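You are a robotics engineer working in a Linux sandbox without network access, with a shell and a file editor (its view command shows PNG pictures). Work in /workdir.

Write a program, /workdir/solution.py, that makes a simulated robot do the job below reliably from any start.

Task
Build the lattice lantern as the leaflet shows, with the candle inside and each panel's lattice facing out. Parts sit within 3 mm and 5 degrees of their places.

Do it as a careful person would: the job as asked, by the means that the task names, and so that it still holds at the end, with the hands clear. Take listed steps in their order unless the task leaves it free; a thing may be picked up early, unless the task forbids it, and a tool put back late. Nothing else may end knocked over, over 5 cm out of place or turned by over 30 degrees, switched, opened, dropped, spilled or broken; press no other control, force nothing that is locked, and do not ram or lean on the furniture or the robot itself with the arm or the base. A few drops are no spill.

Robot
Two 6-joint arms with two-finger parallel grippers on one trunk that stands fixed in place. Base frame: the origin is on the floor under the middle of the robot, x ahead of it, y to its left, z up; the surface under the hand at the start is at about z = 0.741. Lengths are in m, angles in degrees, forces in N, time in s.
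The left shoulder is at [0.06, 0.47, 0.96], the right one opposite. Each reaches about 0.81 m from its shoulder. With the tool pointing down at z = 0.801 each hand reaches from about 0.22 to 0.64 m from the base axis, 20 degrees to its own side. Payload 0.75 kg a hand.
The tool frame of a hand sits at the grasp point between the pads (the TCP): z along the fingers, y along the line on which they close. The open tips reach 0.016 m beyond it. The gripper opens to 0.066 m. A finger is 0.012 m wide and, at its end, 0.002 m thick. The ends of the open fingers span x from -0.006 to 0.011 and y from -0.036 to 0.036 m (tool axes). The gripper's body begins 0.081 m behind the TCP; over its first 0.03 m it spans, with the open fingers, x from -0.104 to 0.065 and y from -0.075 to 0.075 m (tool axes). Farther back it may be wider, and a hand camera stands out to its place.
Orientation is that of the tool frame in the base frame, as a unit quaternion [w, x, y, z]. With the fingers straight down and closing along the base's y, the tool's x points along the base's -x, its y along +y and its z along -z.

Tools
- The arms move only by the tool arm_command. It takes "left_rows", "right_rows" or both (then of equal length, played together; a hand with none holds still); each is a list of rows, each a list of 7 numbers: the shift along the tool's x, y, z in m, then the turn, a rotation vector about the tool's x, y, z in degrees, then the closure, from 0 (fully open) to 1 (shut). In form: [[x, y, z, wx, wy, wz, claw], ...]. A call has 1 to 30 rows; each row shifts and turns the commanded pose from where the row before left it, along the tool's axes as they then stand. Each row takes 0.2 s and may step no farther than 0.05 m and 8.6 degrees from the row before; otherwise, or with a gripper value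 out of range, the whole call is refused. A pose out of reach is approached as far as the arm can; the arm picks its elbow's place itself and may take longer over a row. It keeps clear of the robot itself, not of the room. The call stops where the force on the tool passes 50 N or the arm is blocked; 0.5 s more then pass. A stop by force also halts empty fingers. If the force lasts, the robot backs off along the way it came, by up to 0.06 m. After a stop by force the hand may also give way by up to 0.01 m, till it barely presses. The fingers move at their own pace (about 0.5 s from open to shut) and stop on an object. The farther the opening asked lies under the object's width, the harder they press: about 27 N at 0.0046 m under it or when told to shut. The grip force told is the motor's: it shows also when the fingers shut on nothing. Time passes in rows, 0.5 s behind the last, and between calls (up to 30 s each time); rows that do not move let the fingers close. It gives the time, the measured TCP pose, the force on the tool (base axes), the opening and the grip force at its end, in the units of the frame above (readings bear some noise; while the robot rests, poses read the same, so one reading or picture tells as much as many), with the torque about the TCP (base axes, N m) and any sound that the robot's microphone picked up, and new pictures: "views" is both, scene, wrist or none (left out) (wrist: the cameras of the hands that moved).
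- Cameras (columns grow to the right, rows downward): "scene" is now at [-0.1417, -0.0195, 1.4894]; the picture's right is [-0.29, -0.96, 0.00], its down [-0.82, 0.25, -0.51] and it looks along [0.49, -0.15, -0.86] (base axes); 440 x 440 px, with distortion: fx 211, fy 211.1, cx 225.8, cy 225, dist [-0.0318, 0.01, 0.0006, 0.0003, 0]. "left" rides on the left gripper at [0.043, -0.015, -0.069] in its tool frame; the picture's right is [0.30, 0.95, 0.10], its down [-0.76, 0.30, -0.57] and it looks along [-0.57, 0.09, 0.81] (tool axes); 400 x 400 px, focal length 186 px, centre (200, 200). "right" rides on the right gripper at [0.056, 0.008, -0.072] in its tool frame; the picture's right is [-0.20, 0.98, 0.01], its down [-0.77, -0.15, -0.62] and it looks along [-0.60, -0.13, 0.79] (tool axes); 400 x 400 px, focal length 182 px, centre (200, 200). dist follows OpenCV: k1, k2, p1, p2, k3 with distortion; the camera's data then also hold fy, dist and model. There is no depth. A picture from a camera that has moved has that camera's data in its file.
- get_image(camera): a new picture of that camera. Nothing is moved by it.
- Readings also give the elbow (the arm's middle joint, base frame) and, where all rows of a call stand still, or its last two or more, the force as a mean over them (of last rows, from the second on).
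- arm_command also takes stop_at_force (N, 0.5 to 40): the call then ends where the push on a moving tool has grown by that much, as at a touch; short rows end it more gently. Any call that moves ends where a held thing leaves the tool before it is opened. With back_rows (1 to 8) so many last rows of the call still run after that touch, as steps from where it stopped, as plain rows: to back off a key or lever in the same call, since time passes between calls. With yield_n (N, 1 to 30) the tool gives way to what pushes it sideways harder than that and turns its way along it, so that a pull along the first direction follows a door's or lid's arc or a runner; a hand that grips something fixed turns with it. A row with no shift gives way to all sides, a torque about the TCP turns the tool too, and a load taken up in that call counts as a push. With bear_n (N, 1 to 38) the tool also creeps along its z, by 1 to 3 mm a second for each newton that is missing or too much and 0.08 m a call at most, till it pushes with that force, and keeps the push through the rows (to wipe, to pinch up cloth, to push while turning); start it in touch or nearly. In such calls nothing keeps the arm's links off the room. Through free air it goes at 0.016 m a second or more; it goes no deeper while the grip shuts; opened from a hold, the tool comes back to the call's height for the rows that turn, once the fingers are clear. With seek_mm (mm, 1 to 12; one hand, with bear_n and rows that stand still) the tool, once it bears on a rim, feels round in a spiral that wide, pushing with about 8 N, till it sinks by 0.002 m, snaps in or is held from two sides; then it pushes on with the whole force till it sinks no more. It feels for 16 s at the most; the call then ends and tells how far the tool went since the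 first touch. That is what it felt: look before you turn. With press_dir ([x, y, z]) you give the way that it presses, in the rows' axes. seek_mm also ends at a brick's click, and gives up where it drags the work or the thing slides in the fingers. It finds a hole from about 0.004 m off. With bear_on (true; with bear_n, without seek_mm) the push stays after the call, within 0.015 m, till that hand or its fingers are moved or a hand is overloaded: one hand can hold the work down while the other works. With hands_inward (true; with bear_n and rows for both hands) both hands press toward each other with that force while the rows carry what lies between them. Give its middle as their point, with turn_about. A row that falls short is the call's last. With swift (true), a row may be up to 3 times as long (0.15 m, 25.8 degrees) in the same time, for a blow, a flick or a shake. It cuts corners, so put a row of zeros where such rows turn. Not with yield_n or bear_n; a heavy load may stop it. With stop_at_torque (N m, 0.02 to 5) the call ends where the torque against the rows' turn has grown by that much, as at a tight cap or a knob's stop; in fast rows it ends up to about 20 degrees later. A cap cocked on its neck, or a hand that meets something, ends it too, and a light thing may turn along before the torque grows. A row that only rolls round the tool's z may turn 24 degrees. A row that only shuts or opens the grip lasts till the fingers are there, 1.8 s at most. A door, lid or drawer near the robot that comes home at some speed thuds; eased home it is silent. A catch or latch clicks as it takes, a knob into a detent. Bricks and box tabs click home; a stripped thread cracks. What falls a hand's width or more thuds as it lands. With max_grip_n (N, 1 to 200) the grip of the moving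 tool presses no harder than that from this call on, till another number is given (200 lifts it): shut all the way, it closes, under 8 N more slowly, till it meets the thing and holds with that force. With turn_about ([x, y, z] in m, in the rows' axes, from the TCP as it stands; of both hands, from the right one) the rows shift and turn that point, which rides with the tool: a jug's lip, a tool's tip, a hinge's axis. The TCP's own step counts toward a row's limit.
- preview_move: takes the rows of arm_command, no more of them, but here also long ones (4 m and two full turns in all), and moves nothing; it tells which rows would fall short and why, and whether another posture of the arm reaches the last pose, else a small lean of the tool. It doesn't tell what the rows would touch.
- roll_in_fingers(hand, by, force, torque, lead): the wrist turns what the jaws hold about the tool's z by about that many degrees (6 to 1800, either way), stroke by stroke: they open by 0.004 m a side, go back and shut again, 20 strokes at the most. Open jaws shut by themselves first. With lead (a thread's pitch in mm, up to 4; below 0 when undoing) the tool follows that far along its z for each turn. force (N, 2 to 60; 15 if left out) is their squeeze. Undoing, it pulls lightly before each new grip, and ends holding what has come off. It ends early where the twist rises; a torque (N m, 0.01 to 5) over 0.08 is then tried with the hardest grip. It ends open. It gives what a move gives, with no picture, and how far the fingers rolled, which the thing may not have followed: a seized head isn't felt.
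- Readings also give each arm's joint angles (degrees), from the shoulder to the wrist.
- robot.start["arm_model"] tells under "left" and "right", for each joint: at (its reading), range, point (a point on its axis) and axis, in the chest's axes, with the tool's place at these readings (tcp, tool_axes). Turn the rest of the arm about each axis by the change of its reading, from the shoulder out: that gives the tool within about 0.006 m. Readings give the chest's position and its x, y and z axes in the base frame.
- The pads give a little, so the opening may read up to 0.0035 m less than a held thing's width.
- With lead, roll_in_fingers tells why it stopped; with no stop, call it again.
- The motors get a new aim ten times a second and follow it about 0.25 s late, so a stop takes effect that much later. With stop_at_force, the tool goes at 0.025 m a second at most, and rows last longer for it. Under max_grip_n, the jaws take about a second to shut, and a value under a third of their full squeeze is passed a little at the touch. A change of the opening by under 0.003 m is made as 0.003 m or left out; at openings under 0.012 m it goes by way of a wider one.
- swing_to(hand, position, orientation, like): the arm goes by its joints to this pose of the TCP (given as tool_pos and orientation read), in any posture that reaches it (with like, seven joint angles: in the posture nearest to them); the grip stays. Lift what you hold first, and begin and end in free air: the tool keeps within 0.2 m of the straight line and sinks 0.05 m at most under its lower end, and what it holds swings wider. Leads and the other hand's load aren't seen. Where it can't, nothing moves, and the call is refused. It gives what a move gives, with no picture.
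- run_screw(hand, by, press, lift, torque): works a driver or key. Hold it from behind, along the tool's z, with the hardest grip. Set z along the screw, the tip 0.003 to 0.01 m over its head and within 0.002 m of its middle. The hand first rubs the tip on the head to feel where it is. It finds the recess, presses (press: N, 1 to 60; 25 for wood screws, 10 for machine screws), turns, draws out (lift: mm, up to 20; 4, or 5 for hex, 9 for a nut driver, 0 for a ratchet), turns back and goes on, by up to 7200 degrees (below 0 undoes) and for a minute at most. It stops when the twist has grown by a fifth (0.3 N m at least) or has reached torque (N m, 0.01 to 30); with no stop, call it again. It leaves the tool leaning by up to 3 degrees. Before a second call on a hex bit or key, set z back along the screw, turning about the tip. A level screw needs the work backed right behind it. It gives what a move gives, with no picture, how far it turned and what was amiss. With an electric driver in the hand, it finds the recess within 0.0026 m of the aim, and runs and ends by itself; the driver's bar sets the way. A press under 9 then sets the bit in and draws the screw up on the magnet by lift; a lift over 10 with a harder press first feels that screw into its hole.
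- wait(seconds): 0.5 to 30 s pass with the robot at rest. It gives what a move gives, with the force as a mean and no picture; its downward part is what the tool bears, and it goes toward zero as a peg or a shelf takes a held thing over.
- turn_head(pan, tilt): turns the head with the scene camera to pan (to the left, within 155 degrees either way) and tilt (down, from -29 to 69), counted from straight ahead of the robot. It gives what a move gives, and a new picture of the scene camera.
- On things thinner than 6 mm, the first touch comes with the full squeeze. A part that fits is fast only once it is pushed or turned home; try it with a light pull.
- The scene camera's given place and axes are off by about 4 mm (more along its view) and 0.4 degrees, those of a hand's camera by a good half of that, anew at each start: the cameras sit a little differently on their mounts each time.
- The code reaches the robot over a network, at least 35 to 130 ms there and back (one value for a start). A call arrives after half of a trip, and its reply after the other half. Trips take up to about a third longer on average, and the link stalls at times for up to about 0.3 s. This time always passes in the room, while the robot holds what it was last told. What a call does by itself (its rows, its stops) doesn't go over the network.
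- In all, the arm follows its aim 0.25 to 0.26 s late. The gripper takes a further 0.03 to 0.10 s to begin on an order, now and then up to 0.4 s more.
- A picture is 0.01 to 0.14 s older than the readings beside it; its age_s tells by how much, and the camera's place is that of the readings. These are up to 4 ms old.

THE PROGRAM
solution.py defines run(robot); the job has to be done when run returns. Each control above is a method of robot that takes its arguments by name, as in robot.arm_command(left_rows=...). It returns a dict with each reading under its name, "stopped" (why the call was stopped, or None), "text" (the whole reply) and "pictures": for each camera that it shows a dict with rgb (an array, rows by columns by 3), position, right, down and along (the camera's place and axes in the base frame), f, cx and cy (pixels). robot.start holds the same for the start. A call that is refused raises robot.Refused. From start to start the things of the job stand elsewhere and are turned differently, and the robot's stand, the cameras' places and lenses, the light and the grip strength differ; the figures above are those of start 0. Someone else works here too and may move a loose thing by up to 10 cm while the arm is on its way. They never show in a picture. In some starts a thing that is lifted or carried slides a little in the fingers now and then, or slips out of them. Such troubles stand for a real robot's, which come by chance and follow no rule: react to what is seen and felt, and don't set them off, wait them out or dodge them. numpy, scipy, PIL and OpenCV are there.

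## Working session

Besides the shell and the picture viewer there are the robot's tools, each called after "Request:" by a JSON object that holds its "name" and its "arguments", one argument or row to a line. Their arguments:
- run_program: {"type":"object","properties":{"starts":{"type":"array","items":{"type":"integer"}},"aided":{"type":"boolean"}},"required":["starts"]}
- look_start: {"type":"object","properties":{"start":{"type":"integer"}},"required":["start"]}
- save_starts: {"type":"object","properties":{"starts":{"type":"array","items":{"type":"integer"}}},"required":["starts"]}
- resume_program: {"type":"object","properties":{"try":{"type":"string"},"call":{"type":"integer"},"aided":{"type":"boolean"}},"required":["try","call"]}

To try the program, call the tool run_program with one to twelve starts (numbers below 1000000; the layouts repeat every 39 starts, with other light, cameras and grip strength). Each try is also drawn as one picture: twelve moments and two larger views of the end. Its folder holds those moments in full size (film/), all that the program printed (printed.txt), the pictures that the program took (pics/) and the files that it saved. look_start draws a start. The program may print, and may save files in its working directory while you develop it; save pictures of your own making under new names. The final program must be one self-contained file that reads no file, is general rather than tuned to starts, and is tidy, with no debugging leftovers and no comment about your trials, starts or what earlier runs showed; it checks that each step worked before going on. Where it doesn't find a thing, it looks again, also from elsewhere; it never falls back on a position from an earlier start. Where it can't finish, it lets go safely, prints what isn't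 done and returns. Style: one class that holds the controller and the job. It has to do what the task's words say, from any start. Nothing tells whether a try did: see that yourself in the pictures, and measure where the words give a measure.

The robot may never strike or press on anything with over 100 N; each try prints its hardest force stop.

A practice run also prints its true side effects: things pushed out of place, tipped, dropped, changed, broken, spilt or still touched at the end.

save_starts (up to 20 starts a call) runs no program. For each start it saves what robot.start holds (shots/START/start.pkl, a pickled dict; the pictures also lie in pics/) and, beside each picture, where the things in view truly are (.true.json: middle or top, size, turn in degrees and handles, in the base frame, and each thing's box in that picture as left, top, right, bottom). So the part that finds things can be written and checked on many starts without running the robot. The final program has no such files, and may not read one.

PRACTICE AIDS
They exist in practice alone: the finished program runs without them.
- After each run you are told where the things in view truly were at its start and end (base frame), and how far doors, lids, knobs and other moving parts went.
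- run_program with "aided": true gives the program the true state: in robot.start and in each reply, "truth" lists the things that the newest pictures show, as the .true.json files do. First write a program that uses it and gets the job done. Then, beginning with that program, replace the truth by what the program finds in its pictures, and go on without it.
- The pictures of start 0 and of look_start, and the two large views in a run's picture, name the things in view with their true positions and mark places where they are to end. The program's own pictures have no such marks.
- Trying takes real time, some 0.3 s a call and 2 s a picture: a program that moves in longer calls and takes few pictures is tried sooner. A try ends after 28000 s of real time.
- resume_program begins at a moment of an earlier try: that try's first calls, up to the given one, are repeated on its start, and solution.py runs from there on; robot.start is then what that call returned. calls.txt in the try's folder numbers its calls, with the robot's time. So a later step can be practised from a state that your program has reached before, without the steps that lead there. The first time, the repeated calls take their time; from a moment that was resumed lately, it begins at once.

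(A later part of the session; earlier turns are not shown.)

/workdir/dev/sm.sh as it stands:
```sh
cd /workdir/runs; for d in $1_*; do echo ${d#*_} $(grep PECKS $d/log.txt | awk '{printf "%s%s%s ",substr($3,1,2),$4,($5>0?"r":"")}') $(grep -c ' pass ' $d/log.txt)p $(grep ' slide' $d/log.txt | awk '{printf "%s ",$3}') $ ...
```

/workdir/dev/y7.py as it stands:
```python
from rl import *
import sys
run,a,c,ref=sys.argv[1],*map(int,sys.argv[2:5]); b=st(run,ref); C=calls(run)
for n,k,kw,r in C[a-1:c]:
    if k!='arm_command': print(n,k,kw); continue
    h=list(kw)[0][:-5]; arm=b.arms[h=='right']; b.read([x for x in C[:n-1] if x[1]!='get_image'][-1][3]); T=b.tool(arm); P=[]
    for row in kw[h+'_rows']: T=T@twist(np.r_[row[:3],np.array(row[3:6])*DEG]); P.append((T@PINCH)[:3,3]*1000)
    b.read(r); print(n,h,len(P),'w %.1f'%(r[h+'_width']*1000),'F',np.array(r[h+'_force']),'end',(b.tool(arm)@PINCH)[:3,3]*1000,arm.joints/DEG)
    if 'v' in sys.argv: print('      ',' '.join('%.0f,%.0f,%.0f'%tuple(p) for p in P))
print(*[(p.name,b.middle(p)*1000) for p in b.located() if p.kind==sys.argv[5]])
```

Request:
{"name": "run_program", "arguments": {
  "starts": [39,41,44,45,46,47,48,49,50,51,57,58]
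}}

```text
start 39: the program ran to its end; ended at 1578 s after 688 calls; force stops 0; side effects: none; picture: runs/031_start39/film.png
truly, at the start (base frame, m): lantern base middle [0.407, -0.061, 0.752], turned -4.0 degrees; grooved post middle [0.49, 0.115, 0.823], turned -67.0 degrees; grooved post middle [0.554, 0.143, 0.823], turned 24.0 degrees; grooved post middle [0.518, 0.052, 0.823], turned -157.0 degrees; grooved post middle [0.581, 0.079, 0.823], turned -144.0 degrees; lattice panel middle [0.309, -0.271, 0.805], turned 99.0 degrees; lattice panel middle [0.364, -0.263, 0.805], turned 99.0 degrees; lattice panel middle [0.418, -0.254, 0.805], turned 99.0 degrees; lattice panel middle [0.473, -0.246, 0.805], turned 99.0 degrees; battery candle middle [0.291, -0.082, 0.76], turned 70.0 degrees; top rail middle [0.541, -0.523, 0.748], turned -4.0 degrees; top rail middle [0.638, -0.128, 0.748], turned -85.0 degrees; dark handle bar middle [0.351, 0.134, 0.752], turned 107.0 degrees; post holder middle [0.536, 0.097, 0.755], turned -67.0 degrees; panel holder middle [0.391, -0.258, 0.755], turned -81.0 degrees
truly, at the end (base frame, m): lantern base middle [0.401, -0.063, 0.752], turned -3.0 degrees; grooved post middle [0.352, -0.009, 0.817], turned -94.0 degrees; grooved post middle [0.346, -0.112, 0.817], turned -3.0 degrees; grooved post middle [0.449, -0.117, 0.817], turned 87.0 degrees; grooved post middle [0.455, -0.015, 0.817], turned 177.0 degrees; lattice panel middle [0.452, -0.066, 0.816], turned 87.0 degrees; lattice panel middle [0.349, -0.061, 0.816], turned -93.0 degrees; lattice panel middle [0.398, -0.115, 0.816], turned -3.0 degrees; top rail middle [0.398, -0.114, 0.878], turned 177.0 degrees; top rail middle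 [0.404, -0.012, 0.878], turned 177.0 degrees; dark handle bar middle [0.401, -0.063, 0.886], turned -93.0 degrees; panel holder middle [0.389, -0.258, 0.755], turned -82.0 degrees; candleholder middle [0.339, -0.658, 0.763], turned -61.0 degrees; candleholder middle [0.446, -0.682, 0.763], turned -114.0 degrees
truly, parts that move: display tray left ear turns from 90 (shut) to 0 (open) degrees: -0 at the start, -0 to -0 on the way, -0 at the end; display tray left wall turns from 90 (shut) to 0 (open) degrees: -0 at the start, -0 to -0 on the way, -0 at the end
577 Trouble: rail 2 sat askew in the fingers
fitted 12

start 41: the program ran to its end; ended at 1450 s after 636 calls; force stops 0; side effects: none; picture: runs/031_start41/film.png
truly, at the start (base frame, m): lantern base middle [0.439, 0.037, 0.755], turned 111.0 degrees; grooved post middle [0.533, 0.254, 0.832], turned -91.0 degrees; grooved post middle [0.607, 0.269, 0.832], turned 12.0 degrees; grooved post middle [0.549, 0.18, 0.832], turned 179.0 degrees; grooved post middle [0.622, 0.196, 0.832], turned -77.0 degrees; lattice panel middle [0.378, -0.18, 0.812], turned 91.0 degrees; lattice panel middle [0.438, -0.179, 0.812], turned 91.0 degrees; lattice panel middle [0.497, -0.178, 0.812], turned 91.0 degrees; lattice panel middle [0.557, -0.177, 0.812], turned 91.0 degrees; battery candle middle [0.297, -0.172, 0.763], turned -155.0 degrees; top rail middle [0.524, -0.308, 0.75], turned 14.0 degrees; top rail middle [0.452, 0.292, 0.75], turned 54.0 degrees; dark handle bar middle [0.34, 0.335, 0.755], turned -105.0 degrees; panel holder middle [0.468, -0.179, 0.758], turned -89.0 degrees; post holder middle [0.578, 0.225, 0.758], turned -78.0 degrees; candleholder middle [0.393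, -0.471, 0.766], turned -88.0 degrees
truly, at the end (base frame, m): lantern base middle [0.36, -0.025, 0.755], turned 98.0 degrees; grooved post middle [0.297, 0.023, 0.825], turned -82.0 degrees; grooved post middle [0.313, -0.088, 0.825], turned 10.0 degrees; grooved post middle [0.423, -0.071, 0.825], turned 98.0 degrees; grooved post middle [0.407, 0.039, 0.825], turned -172.0 degrees; lattice panel middle [0.352, 0.03, 0.825], turned -172.0 degrees; lattice panel middle [0.305, -0.032, 0.825], turned -82.0 degrees; lattice panel middle [0.368, -0.079, 0.825], turned 8.0 degrees; lattice panel middle [0.415, -0.016, 0.825], turned 98.0 degrees; battery candle middle [0.361, -0.025, 0.781], turned 129.0 degrees; top rail middle [0.368, -0.08, 0.892], turned -172.0 degrees; top rail middle [0.352, 0.03, 0.892], turned -172.0 degrees; dark handle bar middle [0.36, -0.025, 0.9], turned -82.0 degrees; candleholder middle [0.393, -0.471, 0.766], turned -88.0 degrees; candleholder middle [0.545, -0.52, 0.772], turned -135.0 degrees; display tray left wall middle [0.394, -0.632, 0.744], turned to -0.0 degrees (shut 90.0, open 0.0)
truly, parts that move: display tray left wall turns from 90 (shut) to 0 (open) degrees: -0 at the start, -0 to -0 on the way, -0 at the end; display tray left ear turns from 90 (shut) to 0 (open) degrees: -0 at the start, -0 to -0 on the way, -0 at the end
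fitted 12

start 44: the program ran to its end; ended at 1855 s after 827 calls; force stops 0; side effects: none; picture: runs/031_start44/film.png
truly, at the start (base frame, m): lantern base middle [0.553, 0.118, 0.757], turned 7.0 degrees; grooved post middle [0.436, 0.361, 0.829], turned -19.0 degrees; grooved post middle [0.497, 0.325, 0.829], turned -32.0 degrees; grooved post middle [0.4, 0.301, 0.829], turned -44.0 degrees; grooved post middle [0.461, 0.265, 0.829], turned 163.0 degrees; lattice panel middle [0.482, -0.064, 0.811], turned 97.0 degrees; lattice panel middle [0.538, -0.058, 0.811], turned 97.0 degrees; lattice panel middle [0.594, -0.052, 0.811], turned 97.0 degrees; lattice panel middle [0.65, -0.045, 0.811], turned 97.0 degrees; battery candle middle [0.409, 0.011, 0.765], turned -5.0 degrees; top rail middle [0.591, 0.353, 0.753], turned -77.0 degrees; top rail middle [0.317, -0.206, 0.753], turned 107.0 degrees; dark handle bar middle [0.382, 0.087, 0.757], turned -20.0 degrees; post holder middle [0.449, 0.313, 0.76], turned -121.0 degrees; panel holder middle [0.566, -0.055, 0.76], turned -83.0 degrees
truly, at the end (base frame, m): lantern base middle [0.337, 0.059, 0.757], turned 7.0 degrees; grooved post middle [0.383, 0.118, 0.823], turned -173.0 degrees; grooved post middle [0.291, 0.001, 0.823], turned 7.0 degrees; grooved post middle [0.395, 0.014, 0.823], turned 97.0 degrees; grooved post middle [0.279, 0.105, 0.823], turned -83.0 degrees; lattice panel middle [0.389, 0.065, 0.823], turned 97.0 degrees; lattice panel middle [0.285, 0.052, 0.823], turned -83.0 degrees; lattice panel middle [0.343, 0.007, 0.823], turned 7.0 degrees; lattice panel middle [0.331, 0.112, 0.823], turned -173.0 degrees; battery candle middle [0.336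, 0.059, 0.782], turned -38.0 degrees; top rail middle [0.331, 0.111, 0.886], turned 7.0 degrees; top rail middle [0.343, 0.007, 0.886], turned -173.0 degrees; dark handle bar middle [0.337, 0.059, 0.894], turned -83.0 degrees; candleholder middle [0.432, -0.533, 0.772], turned -15.0 degrees; post holder middle [0.445, 0.314, 0.76], turned -118.0 degrees; candleholder middle [0.558, -0.535, 0.769], turned -142.0 degrees
truly, parts that move: display tray left wall turns from 90 (shut) to 0 (open) degrees: -0 at the start, -0 to -0 on the way, -0 at the end
187 Trouble: post 4 has slipped out of the fingers
191 Trouble: the left arm was stopped: stopped in row 15 (left hand): the held thing left the tool; the commanded pose is now the measured one
fitted 12

start 45: the program ran to its end; ended at 1473 s after 667 calls; force stops 0; side effects: none; picture: runs/031_start45/film.png
truly, at the start (base frame, m): lantern base middle [0.458, 0.054, 0.758], turned -73.0 degrees; grooved post middle [0.467, 0.309, 0.83], turned 75.0 degrees; grooved post middle [0.534, 0.291, 0.83], turned -15.0 degrees; grooved post middle [0.448, 0.242, 0.83], turned -92.0 degrees; grooved post middle [0.515, 0.223, 0.83], turned -92.0 degrees; lattice panel middle [0.419, -0.139, 0.811], turned 74.0 degrees; lattice panel middle [0.473, -0.154, 0.811], turned 74.0 degrees; lattice panel middle [0.527, -0.17, 0.811], turned 74.0 degrees; lattice panel middle [0.58, -0.185, 0.811], turned 74.0 degrees; battery candle middle [0.3, -0.039, 0.766], turned 69.0 degrees; top rail middle [0.469, -0.287, 0.754], turned 8.0 degrees; top rail middle [0.322, 0.308, 0.754], turned -95.0 degrees; dark handle bar middle [0.386, 0.279, 0.758], turned -86.0 degrees; post holder middle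 [0.491, 0.266, 0.761], turned -105.0 degrees; panel holder middle [0.5, -0.162, 0.761], turned -106.0 degrees
truly, at the end (base frame, m): lantern base middle [0.357, -0.007, 0.758], turned -74.0 degrees; grooved post middle [0.421, -0.043, 0.824], turned 106.0 degrees; grooved post middle [0.393, 0.057, 0.824], turned -164.0 degrees; grooved post middle [0.321, -0.071, 0.824], turned 16.0 degrees; grooved post middle [0.293, 0.029, 0.824], turned -74.0 degrees; lattice panel middle [0.343, 0.043, 0.823], turned -164.0 degrees; lattice panel middle [0.307, -0.021, 0.823], turned -74.0 degrees; lattice panel middle [0.371, -0.057, 0.823], turned 16.0 degrees; lattice panel middle [0.407, 0.007, 0.823], turned 106.0 degrees; battery candle middle [0.357, -0.007, 0.783], turned 83.0 degrees; top rail middle [0.307, -0.021, 0.886], turned 106.0 degrees; top rail middle [0.407, 0.007, 0.886], turned 106.0 degrees; dark handle bar middle [0.357, -0.007, 0.894], turned 15.0 degrees; candleholder middle [0.363, -0.502, 0.77], turned -68.0 degrees; candleholder middle [0.498, -0.425, 0.77], turned -94.0 degrees; display tray left wall middle [0.451, -0.574, 0.749], turned to -0.0 degrees (shut 90.0, open 0.0)
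truly, parts that move: display tray left wall turns from 90 (shut) to 0 (open) degrees: -0 at the start, -0 to -0 on the way, -0 at the end; display tray left ear turns from 90 (shut) to 0 (open) degrees: -0 at the start, -0 to -0 on the way, -0 at the end
fitted 12

start 46: the program ran to its end; ended at 1320 s after 598 calls; force stops 0; side effects: none; picture: runs/031_start46/film.png
truly, at the start (base frame, m): lantern base middle [0.398, 0.089, 0.743], turned -160.0 degrees; grooved post middle [0.423, 0.325, 0.815], turned -23.0 degrees; grooved post middle [0.493, 0.314, 0.815], turned -176.0 degrees; grooved post middle [0.412, 0.256, 0.815], turned 171.0 degrees; grooved post middle [0.481, 0.244, 0.815], turned -99.0 degrees; lattice panel middle [0.353, -0.157, 0.797], turned 107.0 degrees; lattice panel middle [0.407, -0.14, 0.797], turned 107.0 degrees; lattice panel middle [0.461, -0.124, 0.797], turned 107.0 degrees; lattice panel middle [0.514, -0.107, 0.797], turned 107.0 degrees; battery candle middle [0.548, 0.075, 0.751], turned 42.0 degrees; top rail middle [0.308, 0.37, 0.739], turned -94.0 degrees; top rail middle [0.373, -0.345, 0.739], turned 67.0 degrees; dark handle bar middle [0.421, 0.402, 0.743], turned 179.0 degrees; panel holder middle [0.434, -0.132, 0.746], turned -73.0 degrees; post holder middle [0.452, 0.285, 0.746], turned -99.0 degrees
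truly, at the end (base frame, m): lantern base middle [0.339, 0.05, 0.743], turned -175.0 degrees; grooved post middle [0.396, 0.003, 0.809], turned 95.0 degrees; grooved post middle [0.292, -0.006, 0.809], turned 5.0 degrees; grooved post middle [0.387, 0.107, 0.809], turned -175.0 degrees; grooved post middle [0.283, 0.098, 0.809], turned -85.0 degrees; lattice panel middle [0.335, 0.102, 0.809], turned -175.0 degrees; lattice panel middle [0.288, 0.045, 0.809], turned -85.0 degrees; lattice panel middle [0.391, 0.055, 0.809], turned 95.0 degrees; lattice panel middle [0.344, -0.002, 0.809], turned 5.0 degrees; top rail middle [0.335, 0.102, 0.871], turned 5.0 degrees; top rail middle [0.344, -0.002, 0.871], turned -175.0 degrees; dark handle bar middle [0.339, 0.05, 0.879], turned 95.0 degrees; candleholder middle [0.319, -0.512, 0.757], turned -85.0 degrees; candleholder middle [0.422, -0.514, 0.757], turned -120.0 degrees; post holder middle [0.451, 0.285, 0.746], turned -99.0 degrees; display tray left wall middle [0.331, -0.593, 0.734], turned to -0.0 degrees (shut 90.0, open 0.0)
truly, parts that move: display tray left wall turns from 90 (shut) to 0 (open) degrees: -0 at the start, -0 to -0 on the way, -0 at the end; display tray left ear turns from 90 (shut) to 0 (open) degrees: -0 at the start, -0 to -0 on the way, -0 at the end
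fitted 12

start 47: the program ran to its end; ended at 1710 s after 757 calls; force stops 0; side effects: none; picture: runs/031_start47/film.png
truly, at the start (base frame, m): lantern base middle [0.451, 0.052, 0.748], turned 143.0 degrees; grooved post middle [0.498, 0.237, 0.815], turned -11.0 degrees; grooved post middle [0.564, 0.236, 0.815], turned 167.0 degrees; grooved post middle [0.497, 0.171, 0.815], turned -78.0 degrees; grooved post middle [0.563, 0.171, 0.815], turned 103.0 degrees; lattice panel middle [0.332, -0.102, 0.798], turned 79.0 degrees; lattice panel middle [0.383, -0.113, 0.798], turned 79.0 degrees; lattice panel middle [0.435, -0.123, 0.798], turned 79.0 degrees; lattice panel middle [0.486, -0.133, 0.798], turned 79.0 degrees; battery candle middle [0.304, 0.09, 0.755], turned -67.0 degrees; top rail middle [0.46, -0.271, 0.744], turned -5.0 degrees; top rail middle [0.405, 0.375, 0.744], turned 102.0 degrees; dark handle bar middle [0.32, 0.297, 0.748], turned 83.0 degrees; panel holder middle [0.409, -0.118, 0.751], turned -101.0 degrees; post holder middle [0.53, 0.204, 0.751], turned -91.0 degrees; candleholder middle [0.31, -0.441, 0.763], turned -133.0 degrees
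truly, at the end (base frame, m): lantern base middle [0.455, 0.037, 0.748], turned 144.0 degrees; grooved post middle [0.387, 0.025, 0.81], turned -36.0 degrees; grooved post middle [0.523, 0.048, 0.81], turned 144.0 degrees; grooved post middle [0.444, 0.105, 0.81], turned -126.0 degrees; grooved post middle [0.466, -0.031, 0.81], turned 54.0 degrees; lattice panel middle [0.483, 0.077, 0.809], turned 144.0 degrees; lattice panel middle [0.494, 0.008, 0.809], turned 54.0 degrees; lattice panel middle [0.426, -0.003, 0.809], turned -36.0 degrees; lattice panel middle [0.415, 0.065, 0.809], turned -126.0 degrees; top rail middle [0.415, 0.065, 0.868], turned -126.0 degrees; top rail middle [0.494, 0.008, 0.868], turned 54.0 degrees; dark handle bar middle [0.455, 0.037, 0.875], turned 144.0 degrees; candleholder middle [0.31, -0.441, 0.763], turned -133.0 degrees; candleholder middle [0.432, -0.532, 0.762], turned -111.0 degrees; display tray left wall middle [0.379, -0.597, 0.739], turned to -0.0 degrees (shut 90.0, open 0.0); display tray left ear middle [0.493, -0.598, 0.739], turned to -0.0 degrees (shut 90.0, open 0.0)
truly, parts that move: display tray left wall turns from 90 (shut) to 0 (open) degrees: -0 at the start, -0 to -0 on the way, -0 at the end; display tray left ear turns from 90 (shut) to 0 (open) degrees: -0 at the start, -0 to -0 on the way, -0 at the end
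fitted 12

start 48: the program ran to its end; ended at 6866 s after 2376 calls; force stops 0; side effects: lantern rail1 on the floor; picture: runs/031_start48/film.png
truly, at the start (base frame, m): lantern base middle [0.514, 0.143, 0.752], turned -85.0 degrees; grooved post middle [0.487, 0.352, 0.824], turned 94.0 degrees; grooved post middle [0.556, 0.357, 0.824], turned -88.0 degrees; grooved post middle [0.493, 0.283, 0.824], turned -78.0 degrees; grooved post middle [0.562, 0.288, 0.824], turned 18.0 degrees; lattice panel middle [0.404, -0.14, 0.805], turned 96.0 degrees; lattice panel middle [0.459, -0.134, 0.805], turned -85.0 degrees; lattice panel middle [0.514, -0.129, 0.805], turned 96.0 degrees; lattice panel middle [0.57, -0.124, 0.805], turned 96.0 degrees; battery candle middle [0.346, 0.195, 0.76], turned 162.0 degrees; top rail middle [0.319, 0.311, 0.748], turned -63.0 degrees; top rail middle [0.345, 0.043, 0.748], turned -116.0 degrees; dark handle bar middle [0.557, -0.031, 0.752], turned -8.0 degrees; post holder middle [0.525, 0.32, 0.755], turned -86.0 degrees; panel holder middle [0.487, -0.132, 0.755], turned -84.0 degrees
truly, at the end (base frame, m): lantern base middle [0.353, 0.005, 0.752], turned -86.0 degrees; grooved post middle [0.408, -0.043, 0.818], turned 93.0 degrees; grooved post middle [0.298, 0.053, 0.818], turned -86.0 degrees; grooved post middle [0.305, -0.049, 0.818], turned 4.0 degrees; lattice panel middle [0.302, 0.002, 0.817], turned -86.0 degrees; lattice panel middle [0.357, -0.046, 0.817], turned 3.0 degrees; lattice panel middle [0.404, 0.009, 0.817], turned 94.0 degrees; top rail middle [0.35, 0.057, 0.879], turned -176.0 degrees; dark handle bar middle [0.394, 0.373, 0.752], turned 90.0 degrees;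 candleholder middle [0.476, -0.505, 0.763], turned -50.0 degrees; post holder middle [0.524, 0.32, 0.755], turned -85.0 degrees; display tray left wall middle [0.499, -0.568, 0.743], turned to -0.0 degrees (shut 90.0, open 0.0); candleholder middle [0.584, -0.479, 0.763], turned -103.0 degrees; display tray left ear middle [0.613, -0.554, 0.743], turned to -0.0 degrees (shut 90.0, open 0.0)
truly, parts that move: display tray left wall turns from 90 (shut) to 0 (open) degrees: -0 at the start, -0 to -0 on the way, -0 at the end; display tray left ear turns from 90 (shut) to 0 (open) degrees: -0 at the start, -0 to -0 on the way, -0 at the end; display tray back wall turns from 90 (shut) to 0 (open) degrees: -0 at the start, -0 to -0 on the way, -0 at the end; display tray wall top turns from 90 (shut) to 0 (open) degrees: -0 at the start, -0 to -0 on the way, -0 at the end; display tray inner wall turns from 90 (shut) to 0 (open) degrees: -0 at the start, -0 to -0 on the way, -0 at the end; display tray right wall turns from 90 (shut) to 0 (open) degrees: -0 at the start, -0 to -0 on the way, -0 at the end
71 Trouble: the left arm was stopped: stopped in row 8 (left hand): the held thing left the tool; the commanded pose is now the measured one
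71 Trouble: rail 1 has slipped out of the fingers
449 Trouble: panel 3 does not go into its seat
840 Trouble: rail 1 is nowhere to be seen
1000 Trouble: rail 1 is nowhere to be seen
1125 Trouble: rail 1 is nowhere to be seen
1251 Trouble: rail 1 is nowhere to be seen
1374 Trouble: rail 1 is nowhere to be seen
1500 Trouble: rail 1 is nowhere to be seen
1624 Trouble: rail 1 is nowhere to be seen
1749 Trouble: rail 1 is nowhere to be seen
1874 Trouble: rail 1 is nowhere to be seen
1999 Trouble: rail 1 is nowhere to be seen
2124 Trouble: rail 1 is nowhere to be seen
2248 Trouble: rail 1 is nowhere to be seen
2374 Trouble: rail 1 is nowhere to be seen
2376 Not fitted: rail 1, handle 1
fitted 10

start 49: the program ran to its end; ended at 1341 s after 592 calls; force stops 0; side effects: none; picture: runs/031_start49/film.png
truly, at the start (base frame, m): lantern base middle [0.469, -0.063, 0.748], turned 126.0 degrees; grooved post middle [0.46, 0.199, 0.816], turned 87.0 degrees; grooved post middle [0.526, 0.195, 0.816], turned -105.0 degrees; grooved post middle [0.457, 0.133, 0.816], turned -170.0 degrees; grooved post middle [0.523, 0.129, 0.816], turned 74.0 degrees; lattice panel middle [0.345, -0.258, 0.798], turned 102.0 degrees; lattice panel middle [0.396, -0.248, 0.798], turned 102.0 degrees; lattice panel middle [0.448, -0.237, 0.798], turned 102.0 degrees; lattice panel middle [0.5, -0.226, 0.798], turned 102.0 degrees; battery candle middle [0.319, -0.02, 0.755], turned 129.0 degrees; top rail middle [0.5, -0.375, 0.744], turned -9.0 degrees; top rail middle [0.335, 0.189, 0.744], turned -96.0 degrees; dark handle bar middle [0.283, 0.109, 0.748], turned -74.0 degrees; post holder middle [0.491, 0.164, 0.751], turned -93.0 degrees; panel holder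 middle [0.422, -0.242, 0.751], turned -78.0 degrees; leaflet middle [0.757, 0.002, 0.874], turned -98.0 degrees
truly, at the end (base frame, m): lantern base middle [0.349, -0.043, 0.748], turned 97.0 degrees; grooved post middle [0.403, -0.086, 0.81], turned 97.0 degrees; grooved post middle [0.392, 0.012, 0.81], turned -173.0 degrees; grooved post middle [0.294, 0.0, 0.81], turned -83.0 degrees; grooved post middle [0.306, -0.098, 0.81], turned 7.0 degrees; lattice panel middle [0.343, 0.006, 0.81], turned -173.0 degrees; lattice panel middle [0.398, -0.037, 0.81], turned 97.0 degrees; lattice panel middle [0.355, -0.092, 0.81], turned 7.0 degrees; lattice panel middle [0.3, -0.049, 0.81], turned -83.0 degrees; battery candle middle [0.348, -0.042, 0.771], turned -128.0 degrees; top rail middle [0.398, -0.037, 0.869], turned 97.0 degrees; top rail middle [0.3, -0.049, 0.869], turned 97.0 degrees; dark handle bar middle [0.349, -0.043, 0.876], turned 7.0 degrees; candleholder middle [0.33, -0.586, 0.761], turned -67.0 degrees; panel holder middle [0.42, -0.243, 0.751], turned -78.0 degrees; candleholder middle [0.498, -0.619, 0.764], turned 9.0 degrees
fitted 12

start 50: the program ran to its end; ended at 1422 s after 651 calls; force stops 0; side effects: none; picture: runs/031_start50/film.png
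truly, at the start (base frame, m): lantern base middle [0.432, -0.124, 0.746], turned 87.0 degrees; grooved post middle [0.468, 0.187, 0.814], turned 3.0 degrees; grooved post middle [0.532, 0.201, 0.814], turned 8.0 degrees; grooved post middle [0.481, 0.123, 0.814], turned -156.0 degrees; grooved post middle [0.546, 0.137, 0.814], turned -1.0 degrees; lattice panel middle [0.304, -0.306, 0.797], turned 90.0 degrees; lattice panel middle [0.356, -0.306, 0.797], turned 90.0 degrees; lattice panel middle [0.409, -0.306, 0.797], turned 90.0 degrees; lattice panel middle [0.461, -0.306, 0.797], turned 90.0 degrees; battery candle middle [0.563, -0.058, 0.754], turned -120.0 degrees; top rail middle [0.325, 0.11, 0.743], turned -165.0 degrees; top rail middle [0.434, -0.478, 0.743], turned 62.0 degrees; dark handle bar middle [0.43, 0.283, 0.746], turned -6.0 degrees; panel holder middle [0.382, -0.306, 0.749], turned -90.0 degrees
truly, at the end (base frame, m): lantern base middle [0.369, -0.036, 0.746], turned 103.0 degrees; grooved post middle [0.406, 0.022, 0.808], turned -168.0 degrees; grooved post middle [0.311, 0.001, 0.808], turned -78.0 degrees; grooved post middle [0.427, -0.073, 0.808], turned 102.0 degrees; grooved post middle [0.332, -0.094, 0.808], turned 12.0 degrees; lattice panel middle [0.359, 0.011, 0.808], turned -168.0 degrees; lattice panel middle [0.417, -0.026, 0.808], turned 102.0 degrees; lattice panel middle [0.38, -0.083, 0.808], turned 12.0 degrees; lattice panel middle [0.322, -0.047, 0.808], turned -78.0 degrees; battery candle middle [0.371, -0.036, 0.77], turned -81.0 degrees; top rail middle [0.359, 0.011, 0.867], turned -168.0 degrees; top rail middle [0.38, -0.084, 0.867], turned 13.0 degrees; dark handle bar middle [0.37, -0.036, 0.874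], turned 102.0 degrees; panel holder middle [0.382, -0.306, 0.749], turned -90.0 degrees; candleholder middle [0.38, -0.628, 0.757], turned -103.0 degrees; candleholder middle [0.488, -0.602, 0.764], turned -147.0 degrees
truly, parts that move: display tray left wall turns from 90 (shut) to 0 (open) degrees: -0 at the start, -0 to -0 on the way, -0 at the end
fitted 12

start 51: the program ran to its end; ended at 1450 s after 654 calls; force stops 0; side effects: none; picture: runs/031_start51/film.png
truly, at the start (base frame, m): lantern base middle [0.482, 0.045, 0.748], turned 5.0 degrees; grooved post middle [0.436, 0.369, 0.822], turned 116.0 degrees; grooved post middle [0.507, 0.387, 0.822], turned 117.0 degrees; grooved post middle [0.453, 0.299, 0.822], turned -72.0 degrees; grooved post middle [0.524, 0.316, 0.822], turned 0.0 degrees; lattice panel middle [0.348, -0.134, 0.803], turned 98.0 degrees; lattice panel middle [0.406, -0.126, 0.803], turned 98.0 degrees; lattice panel middle [0.464, -0.118, 0.803], turned 98.0 degrees; lattice panel middle [0.521, -0.111, 0.803], turned 98.0 degrees; battery candle middle [0.404, 0.154, 0.756], turned 167.0 degrees; top rail middle [0.292, 0.091, 0.743], turned 51.0 degrees; top rail middle [0.307, 0.3, 0.743], turned 142.0 degrees; dark handle bar middle [0.356, -0.338, 0.748], turned 65.0 degrees; panel holder middle [0.435, -0.122, 0.751], turned -82.0 degrees; post holder middle [0.48, 0.343, 0.751], turned -76.0 degrees
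truly, at the end (base frame, m): lantern base middle [0.348, 0.025, 0.748], turned 4.0 degrees; grooved post middle [0.29, 0.075, 0.816], turned -86.0 degrees; grooved post middle [0.406, -0.025, 0.816], turned 94.0 degrees; grooved post middle [0.298, -0.033, 0.816], turned 4.0 degrees; grooved post middle [0.398, 0.083, 0.816], turned -176.0 degrees; lattice panel middle [0.344, 0.079, 0.816], turned -176.0 degrees; lattice panel middle [0.294, 0.021, 0.816], turned -85.0 degrees; lattice panel middle [0.352, -0.029, 0.816], turned 4.0 degrees; lattice panel middle [0.402, 0.029, 0.816], turned 94.0 degrees; top rail middle [0.352, -0.029, 0.881], turned 4.0 degrees; top rail middle [0.344, 0.079, 0.881], turned -176.0 degrees; dark handle bar middle [0.348, 0.025, 0.889], turned -86.0 degrees; candleholder middle [0.396, -0.461, 0.76], turned -51.0 degrees; candleholder middle [0.52, -0.454, 0.762], turned -34.0 degrees; post holder middle [0.479, 0.343, 0.751], turned -76.0 degrees; display tray left wall middle [0.457, -0.536, 0.738], turned to -0.0 degrees (shut 90.0, open 0.0)
truly, parts that move: display tray left wall turns from 90 (shut) to 0 (open) degrees: -0 at the start, -0 to -0 on the way, -0 at the end
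fitted 12

start 57: the program ran to its end; ended at 1571 s after 699 calls; force stops 0; side effects: none; picture: runs/031_start57/film.png
truly, at the start (base frame, m): lantern base middle [0.541, -0.042, 0.745], turned -90.0 degrees; grooved post middle [0.337, 0.255, 0.817], turned 11.0 degrees; grooved post middle [0.401, 0.284, 0.817], turned -143.0 degrees; grooved post middle [0.365, 0.191, 0.817], turned -149.0 degrees; grooved post middle [0.429, 0.22, 0.817], turned 105.0 degrees; lattice panel middle [0.409, -0.231, 0.798], turned 67.0 degrees; lattice panel middle [0.46, -0.253, 0.798], turned 67.0 degrees; lattice panel middle [0.512, -0.275, 0.798], turned 67.0 degrees; lattice panel middle [0.563, -0.296, 0.798], turned 67.0 degrees; battery candle middle [0.578, 0.17, 0.753], turned -59.0 degrees; top rail middle [0.27, -0.125, 0.741], turned -88.0 degrees; top rail middle [0.374, -0.013, 0.741], turned -82.0 degrees; dark handle bar middle [0.299, 0.109, 0.745], turned -94.0 degrees; post holder middle [0.383, 0.237, 0.748], turned -66.0 degrees; panel holder middle [0.486, -0.264, 0.748], turned -113.0 degrees; leaflet middle [0.774, -0.007, 0.865], turned -81.0 degrees
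truly, at the end (base frame, m): lantern base middle [0.365, -0.022, 0.745], turned -76.0 degrees; grooved post middle [0.429, -0.059, 0.811], turned 104.0 degrees; grooved post middle [0.403, 0.041, 0.811], turned -166.0 degrees; grooved post middle [0.302, 0.015, 0.811], turned -76.0 degrees; grooved post middle [0.328, -0.085, 0.811], turned 14.0 degrees; lattice panel middle [0.416, -0.01, 0.81], turned 104.0 degrees; lattice panel middle [0.352, 0.029, 0.81], turned -166.0 degrees; lattice panel middle [0.378, -0.072, 0.81], turned 14.0 degrees; lattice panel middle [0.315, -0.035, 0.81], turned -76.0 degrees; battery candle middle [0.365, -0.022, 0.77], turned -109.0 degrees; top rail middle [0.315, -0.035, 0.873], turned 104.0 degrees; top rail middle [0.416, -0.009, 0.873], turned 104.0 degrees; dark handle bar middle [0.366, -0.022, 0.881], turned -166.0 degrees; candleholder middle [0.344, -0.538, 0.758], turned -69.0 degrees; post holder middle [0.383, 0.238, 0.748], turned -67.0 degrees; panel holder middle [0.486, -0.264, 0.748], turned -113.0 degrees
fitted 12

start 58: the program ran to its end; ended at 1284 s after 615 calls; force stops 0; side effects: none; picture: runs/031_start58/film.png
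truly, at the start (base frame, m): lantern base middle [0.462, 0.141, 0.745], turned -150.0 degrees; grooved post middle [0.426, 0.401, 0.816], turned 70.0 degrees; grooved post middle [0.49, 0.377, 0.816], turned -21.0 degrees; grooved post middle [0.402, 0.337, 0.816], turned -32.0 degrees; grooved post middle [0.466, 0.313, 0.816], turned -97.0 degrees; lattice panel middle [0.342, -0.093, 0.798], turned 105.0 degrees; lattice panel middle [0.395, -0.079, 0.798], turned 105.0 degrees; lattice panel middle [0.448, -0.065, 0.798], turned 105.0 degrees; lattice panel middle [0.501, -0.051, 0.798], turned 105.0 degrees; battery candle middle [0.331, 0.269, 0.753], turned 59.0 degrees; top rail middle [0.407, -0.238, 0.741], turned -50.0 degrees; top rail middle [0.274, 0.416, 0.741], turned -12.0 degrees; dark handle bar middle [0.276, 0.259, 0.745], turned -67.0 degrees; panel holder middle [0.421, -0.072, 0.748], turned -75.0 degrees; post holder middle [0.446, 0.357, 0.748], turned -111.0 degrees
truly, at the end (base frame, m): lantern base middle [0.336, 0.063, 0.745], turned -165.0 degrees; grooved post middle [0.372, 0.126, 0.81], turned -165.0 degrees; grooved post middle [0.301, 0.001, 0.81], turned 15.0 degrees; grooved post middle [0.274, 0.099, 0.81], turned -75.0 degrees; grooved post middle [0.399, 0.027, 0.81], turned 105.0 degrees; lattice panel middle [0.324, 0.112, 0.809], turned -165.0 degrees; lattice panel middle [0.288, 0.049, 0.809], turned -75.0 degrees; lattice panel middle [0.386, 0.076, 0.809], turned 105.0 degrees; lattice panel middle [0.35, 0.014, 0.809], turned 15.0 degrees; battery candle middle [0.336, 0.064, 0.77], turned 78.0 degrees; top rail middle [0.35, 0.014, 0.871], turned -165.0 degrees; top rail middle [0.323, 0.112, 0.871],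 turned 15.0 degrees; dark handle bar middle [0.337, 0.063, 0.879], turned -75.0 degrees; candleholder middle [0.336, -0.464, 0.762], turned -26.0 degrees; post holder middle [0.446, 0.357, 0.748], turned -111.0 degrees; display tray left wall middle [0.413, -0.531, 0.736], turned to -0.0 degrees (shut 90.0, open 0.0)
truly, parts that move: display tray left wall turns from 90 (shut) to 0 (open) degrees: -0 at the start, -0 to -0 on the way, -0 at the end
fitted 12
```

```bash
cd /workdir/dev; sh sm.sh 031 | cut -c1-130; awk '$1>=48 && $1<=75' ../runs/031_start48/log.txt | cut -c1-170; ls ../runs/031_start48/st | grep -E '^0[56]' | tr '\n' ' '; python y7.py 031_start48 69 72 $(ls ../runs/031_start48/st | grep -E '^0[56]' | tail -1 | cut -c2-3) rail v | cut -c1-420; awk '$1>=178 && $1<=200' ../runs/031_start44/log.txt | cut -c1-170
```

```text
start39 ca1 po1r po2r po1r po1 pa5 pa2 pa2 pa4 ra1 ra1 ha3r 0p 688 END fitted 12 cpu 65
start41 ca1 po1 po1r po2r po1 pa2 pa2 pa5 pa2 ra1 ra1 ha1 0p base 636 END fitted 12 cpu 66
start44 ca1 po1 po1r po1 po1 pa2 pa2 pa2 pa2 ra1 ra1 ha1r 4p base base base rack 827 END fitted 12 cpu 114
start45 ca2r po1 po1r po1 po1 pa4 pa2 pa4 pa2 ra1 ra1 ha2r 0p base base 667 END fitted 12 cpu 68
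start46 ca1 po1 po1r po1 po1 pa2 pa2 pa4 pa2 ra1 ra1 ha1 0p base 598 END fitted 12 cpu 58
start47 ca1 po4r po2r po1 po3r pa5 pa2 pa3 pa2 ra1 ra1 ha1r 5p 757 END fitted 12 cpu 64
start48 ca1 po1r po1 po1 po1r pa13 pa4 pa7 pa6 pa2 ra1 0p base base base 2376 END fitted 10 cpu 1183
start49 ca1 po1 po1 po1 po1 pa2 pa2 pa2 pa4 ra1 ra1 ha1r 0p base base 592 END fitted 12 cpu 68
start50 ca1 po1r po1r po1 po2r pa2 pa4 pa2 pa8 ra1 ra1 ha2r 0p base 651 END fitted 12 cpu 63
start51 ca1 po1r po1 po1 po1r pa2 pa6 pa2 pa2 ra1 ra1 ha2r 0p base base 654 END fitted 12 cpu 65
start57 ca1 po1 po1r po1 po1r pa7 pa2 pa2 pa2 ra1 ra2r ha1r 0p base base base 699 END fitted 12 cpu 77
start58 ca1 po1r po1 po1 po1 pa6 pa2 pa2 pa2 ra1 ra1 ha1 0p base 615 END fitted 12 cpu 66
50 === step candle cpu=7 s=0.9892 z=0.7410
50  slide base 1 left [513.  149.7] [353.    9.7] -0 ['rail 1', 'handle 1']
57   refit rail 1 0.59 [-0.1 -0.   0.   0.   0.  -0.1]
57  pick rail 1 left tilt 0 [-13.9   0.    7. ] skew 0
62    confirm rail 1 0.64 [344.9  48.2] 64.7
70   closed w=18.9 [0.3 1.2 0.8 0.1 0.  0.1]
71    !! arm_command stopped in row 8 (left hand): the held thing left the tool; the commanded pose is now the measured one ["left joints allow a turn about the tool's z 
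71 PRINT Trouble: the left arm was stopped: stopped in row 8 (left hand): the held thing left the tool; the commanded pose is now the measured one
71 PRINT Trouble: rail 1 has slipped out of the fingers
71 === step candle cpu=12 s=0.9893 z=0.7410
71  slide base 1 left [513.1 149.7] [353.1   9.7] 0 ['handle 1']
050.pkl 054.pkl 057.pkl 062.pkl 69 left 5 w 35.9 F [  7.1 -10.3  -4.1] end [338.3  35.1 748.2] [ -57.9   48.2   73.3    1.    58.2 -122.8]
       338,38,747 337,38,746 337,38,746 337,38,746 337,38,746
70 left 5 w 18.9 F [ 4.5 -7.1 -0.4] end [337.7  35.9 747.2] [ -57.9   48.    73.9    1.    57.6 -122.8]
       338,35,748 338,35,748 338,35,748 338,35,748 338,35,748
71 left 8 w 0.0 F [ 2.4 -2.2 -0.1] end [337.2  35.8 780.7] [ -57.9   44.4   73.6    0.8   61.4 -122.6]
       337,37,747 337,37,759 340,33,762 340,33,773 340,33,785 340,33,785 340,33,785 340,33,785
72 left 24 w 0.0 F [ 6.8 -1.6  1.8] end [ 349.7  427.4 1077.2] [ -8.4 -12.5  98.   -1.   92.4  -8.5]
       342,29,804 358,47,823 372,65,841 384,84,859 395,104,876 404,125,893 412,146,910 418,168,926 423,190,942 426,212,957 427,234,971 426,256,985 424,278,998 420,299,1011 415,320,1023 409,340,1035 401,359,1046 391,378,1056 381,396,1065 369,412,1074 357,428,1082 357,428,1082 357,428,1082 357,428,1082
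('rail 1', array([344.9,  48. , 748. ])) ('rail 2', array([316.3, 315.5, 748. ]))
179    confirm holder 1 0.50 [444.4 314.9] 149.8
186   closed w=19.2 [ 0.7  0.2  0.3  0.1 -0.1  0.2]
187 PRINT Trouble: post 4 has slipped out of the fingers
187 === step post cpu=31 s=1.0063 z=0.7441
191    !! arm_command stopped in row 15 (left hand): the held thing left the tool; the commanded pose is now the measured one ["left joints allow a turn about the tool's 
191 PRINT Trouble: the left arm was stopped: stopped in row 15 (left hand): the held thing left the tool; the commanded pose is now the measured one
191 === step post cpu=31 s=1.0063 z=0.7441
196   refit holder 1 0.64 [3.2 0.6 0.  0.  0.  1.9]
196  pick post 1 left tilt 0 [  0.    0.  107.7] skew 0
199    confirm holder 1 0.49 [441.  315.9] 151.7
```

```bash
cd /workdir/dev; python y7.py 031_start44 184 192 179 post | cut -c1-200; awk '$1>=165 && $1<=179' ../runs/031_start44/log.txt | grep -E "pick|post 4"| cut -c1-170; grep -E "post 4" ../runs/031_start44/log.txt | awk '$1>191' | head -12 | cut -c1-130;  grep -n "slipped" ../runs/028_start37/log.txt; python y7.py 028_start37 272 279 end post | cut -c1-200; awk '$1>=355 && $1<=450' ../runs/031_start48/log.txt | grep -E "insert|peck|confirm" | cut -c1-130
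```

```text
184 left 6 w 36.0 F [ 0.4  0.1 -5.6] end [457.9 265.4 871.8] [-27.7  16.3 103.7   0.7  45.5 -16.5]
185 left 6 w 36.0 F [-1.2  0.3  2. ] end [456.4 266.7 868.5] [-27.7  16.4 104.3   0.9  45.  -16.5]
186 left 5 w 19.2 F [ 1.7 -0.7  3.4] end [456.5 267.  868.5] [-27.7  16.4 104.3   1.   45.  -16.6]
187 left 8 w 8.8 F [ 0.  -0.6 -5.1] end [457.  266.6 905.4] [-27.7  13.3 101.1   0.8  51.2 -16.1]
188 left 7 w 8.8 F [ 0.3 -0.5 -5.5] end [458.9 268.  990.1] [-27.5   9.   90.2   0.6  66.4 -15.5]
189 left 12 w 8.8 F [ 8.  -1.2  3.2] end [ 352.2  421.4 1072.3] [-10.1 -10.9  97.4  -0.1  92.6  -9.7]
190 get_image {'camera': 'scene'}
191 left 22 w 0.0 F [-4.6  3.  -2.6] end [476.4 254.9 981.9] [ -28.9   31.4   57.4    3.1  100.5 -123.2]
192 left 11 w 0.0 F [ 4.3 -0.1  2.6] end [485.5 365.2 934.3] [  -0.2   31.7   73.1  -29.6   95.6 -117.1]
('post 1', array([493.6, 327.2, 827.9])) ('post 2', array([432.6, 363.2, 827.4])) ('post 3', array([396.6, 302.4, 827.4])) ('post 4', array([457.3, 266.7, 827.7]))
165   refit post 4 0.48 [-0.4 -0.3 -0.4  0.2 -0.1 13.9]
175  pick post 4 left tilt 12 [  0.    0.  108.8] skew 0
243   refit post 4 0.51 [  0.4   0.9   0.5   0.9  -0.3 -90.7]
243   refit post 4 0.33 [  2.1 -11.7   2.7  -8.1  -5.4 -63.2]
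243   refit post 4 0.32 [   9.5    0.8   -3.3    4.8   -2.8 -113.7]
243   refit post 4 0.25 [ -0.2   3.5  -2.7   0.1  -2.5 179.1]
243   refit post 4 0.16 [ 0.  0.  0.  0. -0.  0.]
243   refit post 4 0.15 [ 0.  0.  0. -0.  0. -0.]
247   refit post 4 0.52 [ 0.4 -0.6 -0.3 -0.1  0.  -0.5]
247  pick post 4 left tilt 120 [ 0.  -0.  24.2] skew 0
251    confirm post 4 0.53 [486.7 199.3] -61.3
266   refit post 4 0.46 [-0.2  0.3  1.5  0.2 -0.  -0.1]
266  pass post 4 right tilt 24 [  0.    0.  109.6] skew 0
270   refit post 4 0.44 [-1.1 -0.3 -1.5 -0.   0.6 -0.1]
115:274 PRINT Trouble: post 2 has slipped out of the fingers
361    confirm base 1 0.44 [353.4  10.3] 94.2 now [  1.5  -1.9 114.8  -0.2  -0.3  -0.3]
361       peck 121 drift [-0. -0.] IN
370    confirm base 1 0.45 [353.3  10.2] 94.3 now [  1.8  -0.4 126.6   0.1   0.1   0.1]
370       peck 110 drift [-0. -0.] [1.9 0. ]
376    confirm base 1 0.46 [353.3  10.2] 94.3 now [  0.2  -0.8 114.9   0.   -0.3  -0.4]
376       peck 121 drift [0.4 0.1] IN
382    confirm base 1 0.47 [353.3  10.2] 94.3 now [  0.6   0.2 107.3   0.3  -0.   -0.5]
385    confirm base 1 0.44 [353.4  10.2] 94.3 now [ -1.   -0.7 120.9  -0.1   0.2   0.2]
385       peck 110 drift [0.4 0.1] [0.3 0.3]
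393    confirm base 1 0.44 [353.3  10.1] 94.3 now [  0.1   0.  118.1  -0.   -0.2  -0.2]
396    confirm base 1 0.44 [353.3  10.2] 94.3 now [ -1.   -0.9 125.2  -0.3  -0.1   0. ]
396       peck 121 drift [ 0.1 -0.1] [-0.2 -0.2]
402    confirm base 1 0.44 [353.3  10.2] 94.3 now [ -0.4   0.4 115.6   0.2   0.1   0.1]
402       peck 121 drift [0.  0.1] IN
409    confirm base 1 0.46 [353.3  10.2] 94.3 now [  1.2   0.  123.5  -0.1  -0.2   0.4]
409       peck 110 drift [0.  0.1] [1.  0.8]
416    confirm base 1 0.48 [353.3  10.2] 94.3 now [  0.2   0.4 126.7   0.   -0.1   0.3]
416       peck 121 drift [1.1 0.2] [-0.5  0.4]
423    confirm base 1 0.46 [353.4  10.2] 94.3 now [  0.    1.2 127.3   0.2  -0.   -0. ]
423       peck 121 drift [-0.5 -0.2] [0.6 0.9]
431    confirm base 1 0.46 [353.3  10.2] 94.3 now [  0.7   1.6 117.4   0.1  -0.   -0.2]
431       peck 121 drift [-0.6 -1.2] IN
438    confirm base 1 0.44 [353.3  10.1] 94.4 now [ -1.9   0.8 123.4  -0.1   0.3  -0.1]
438       peck 110 drift [-0.6 -1.2] [0.3 1.7]
442    confirm base 1 0.44 [353.3  10.1] 94.3 now [  0.4  -0.9 117.2  -0.1  -0.1   0.4]
442       peck 121 drift [0.8 0.6] IN
448    confirm base 1 0.45 [353.3  10.2] 94.3 now [  1.3  -0.6 127.7   0.1   0.   -0.4]
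448       peck 110 drift [0.8 0.6] [ 0.4 -0.3]Traceback (most recent call last):
  File "/workdir/dev/y7.py", line 3, in <module>
    run,a,c,ref=sys.argv[1],*map(int,sys.argv[2:5]); b=st(run,ref); C=calls(run)
                ^^^^^^^^^^^^^^^^^^^^^^^^^^^^^^^^^^^
ValueError: invalid literal for int() with base 10: 'end'
```

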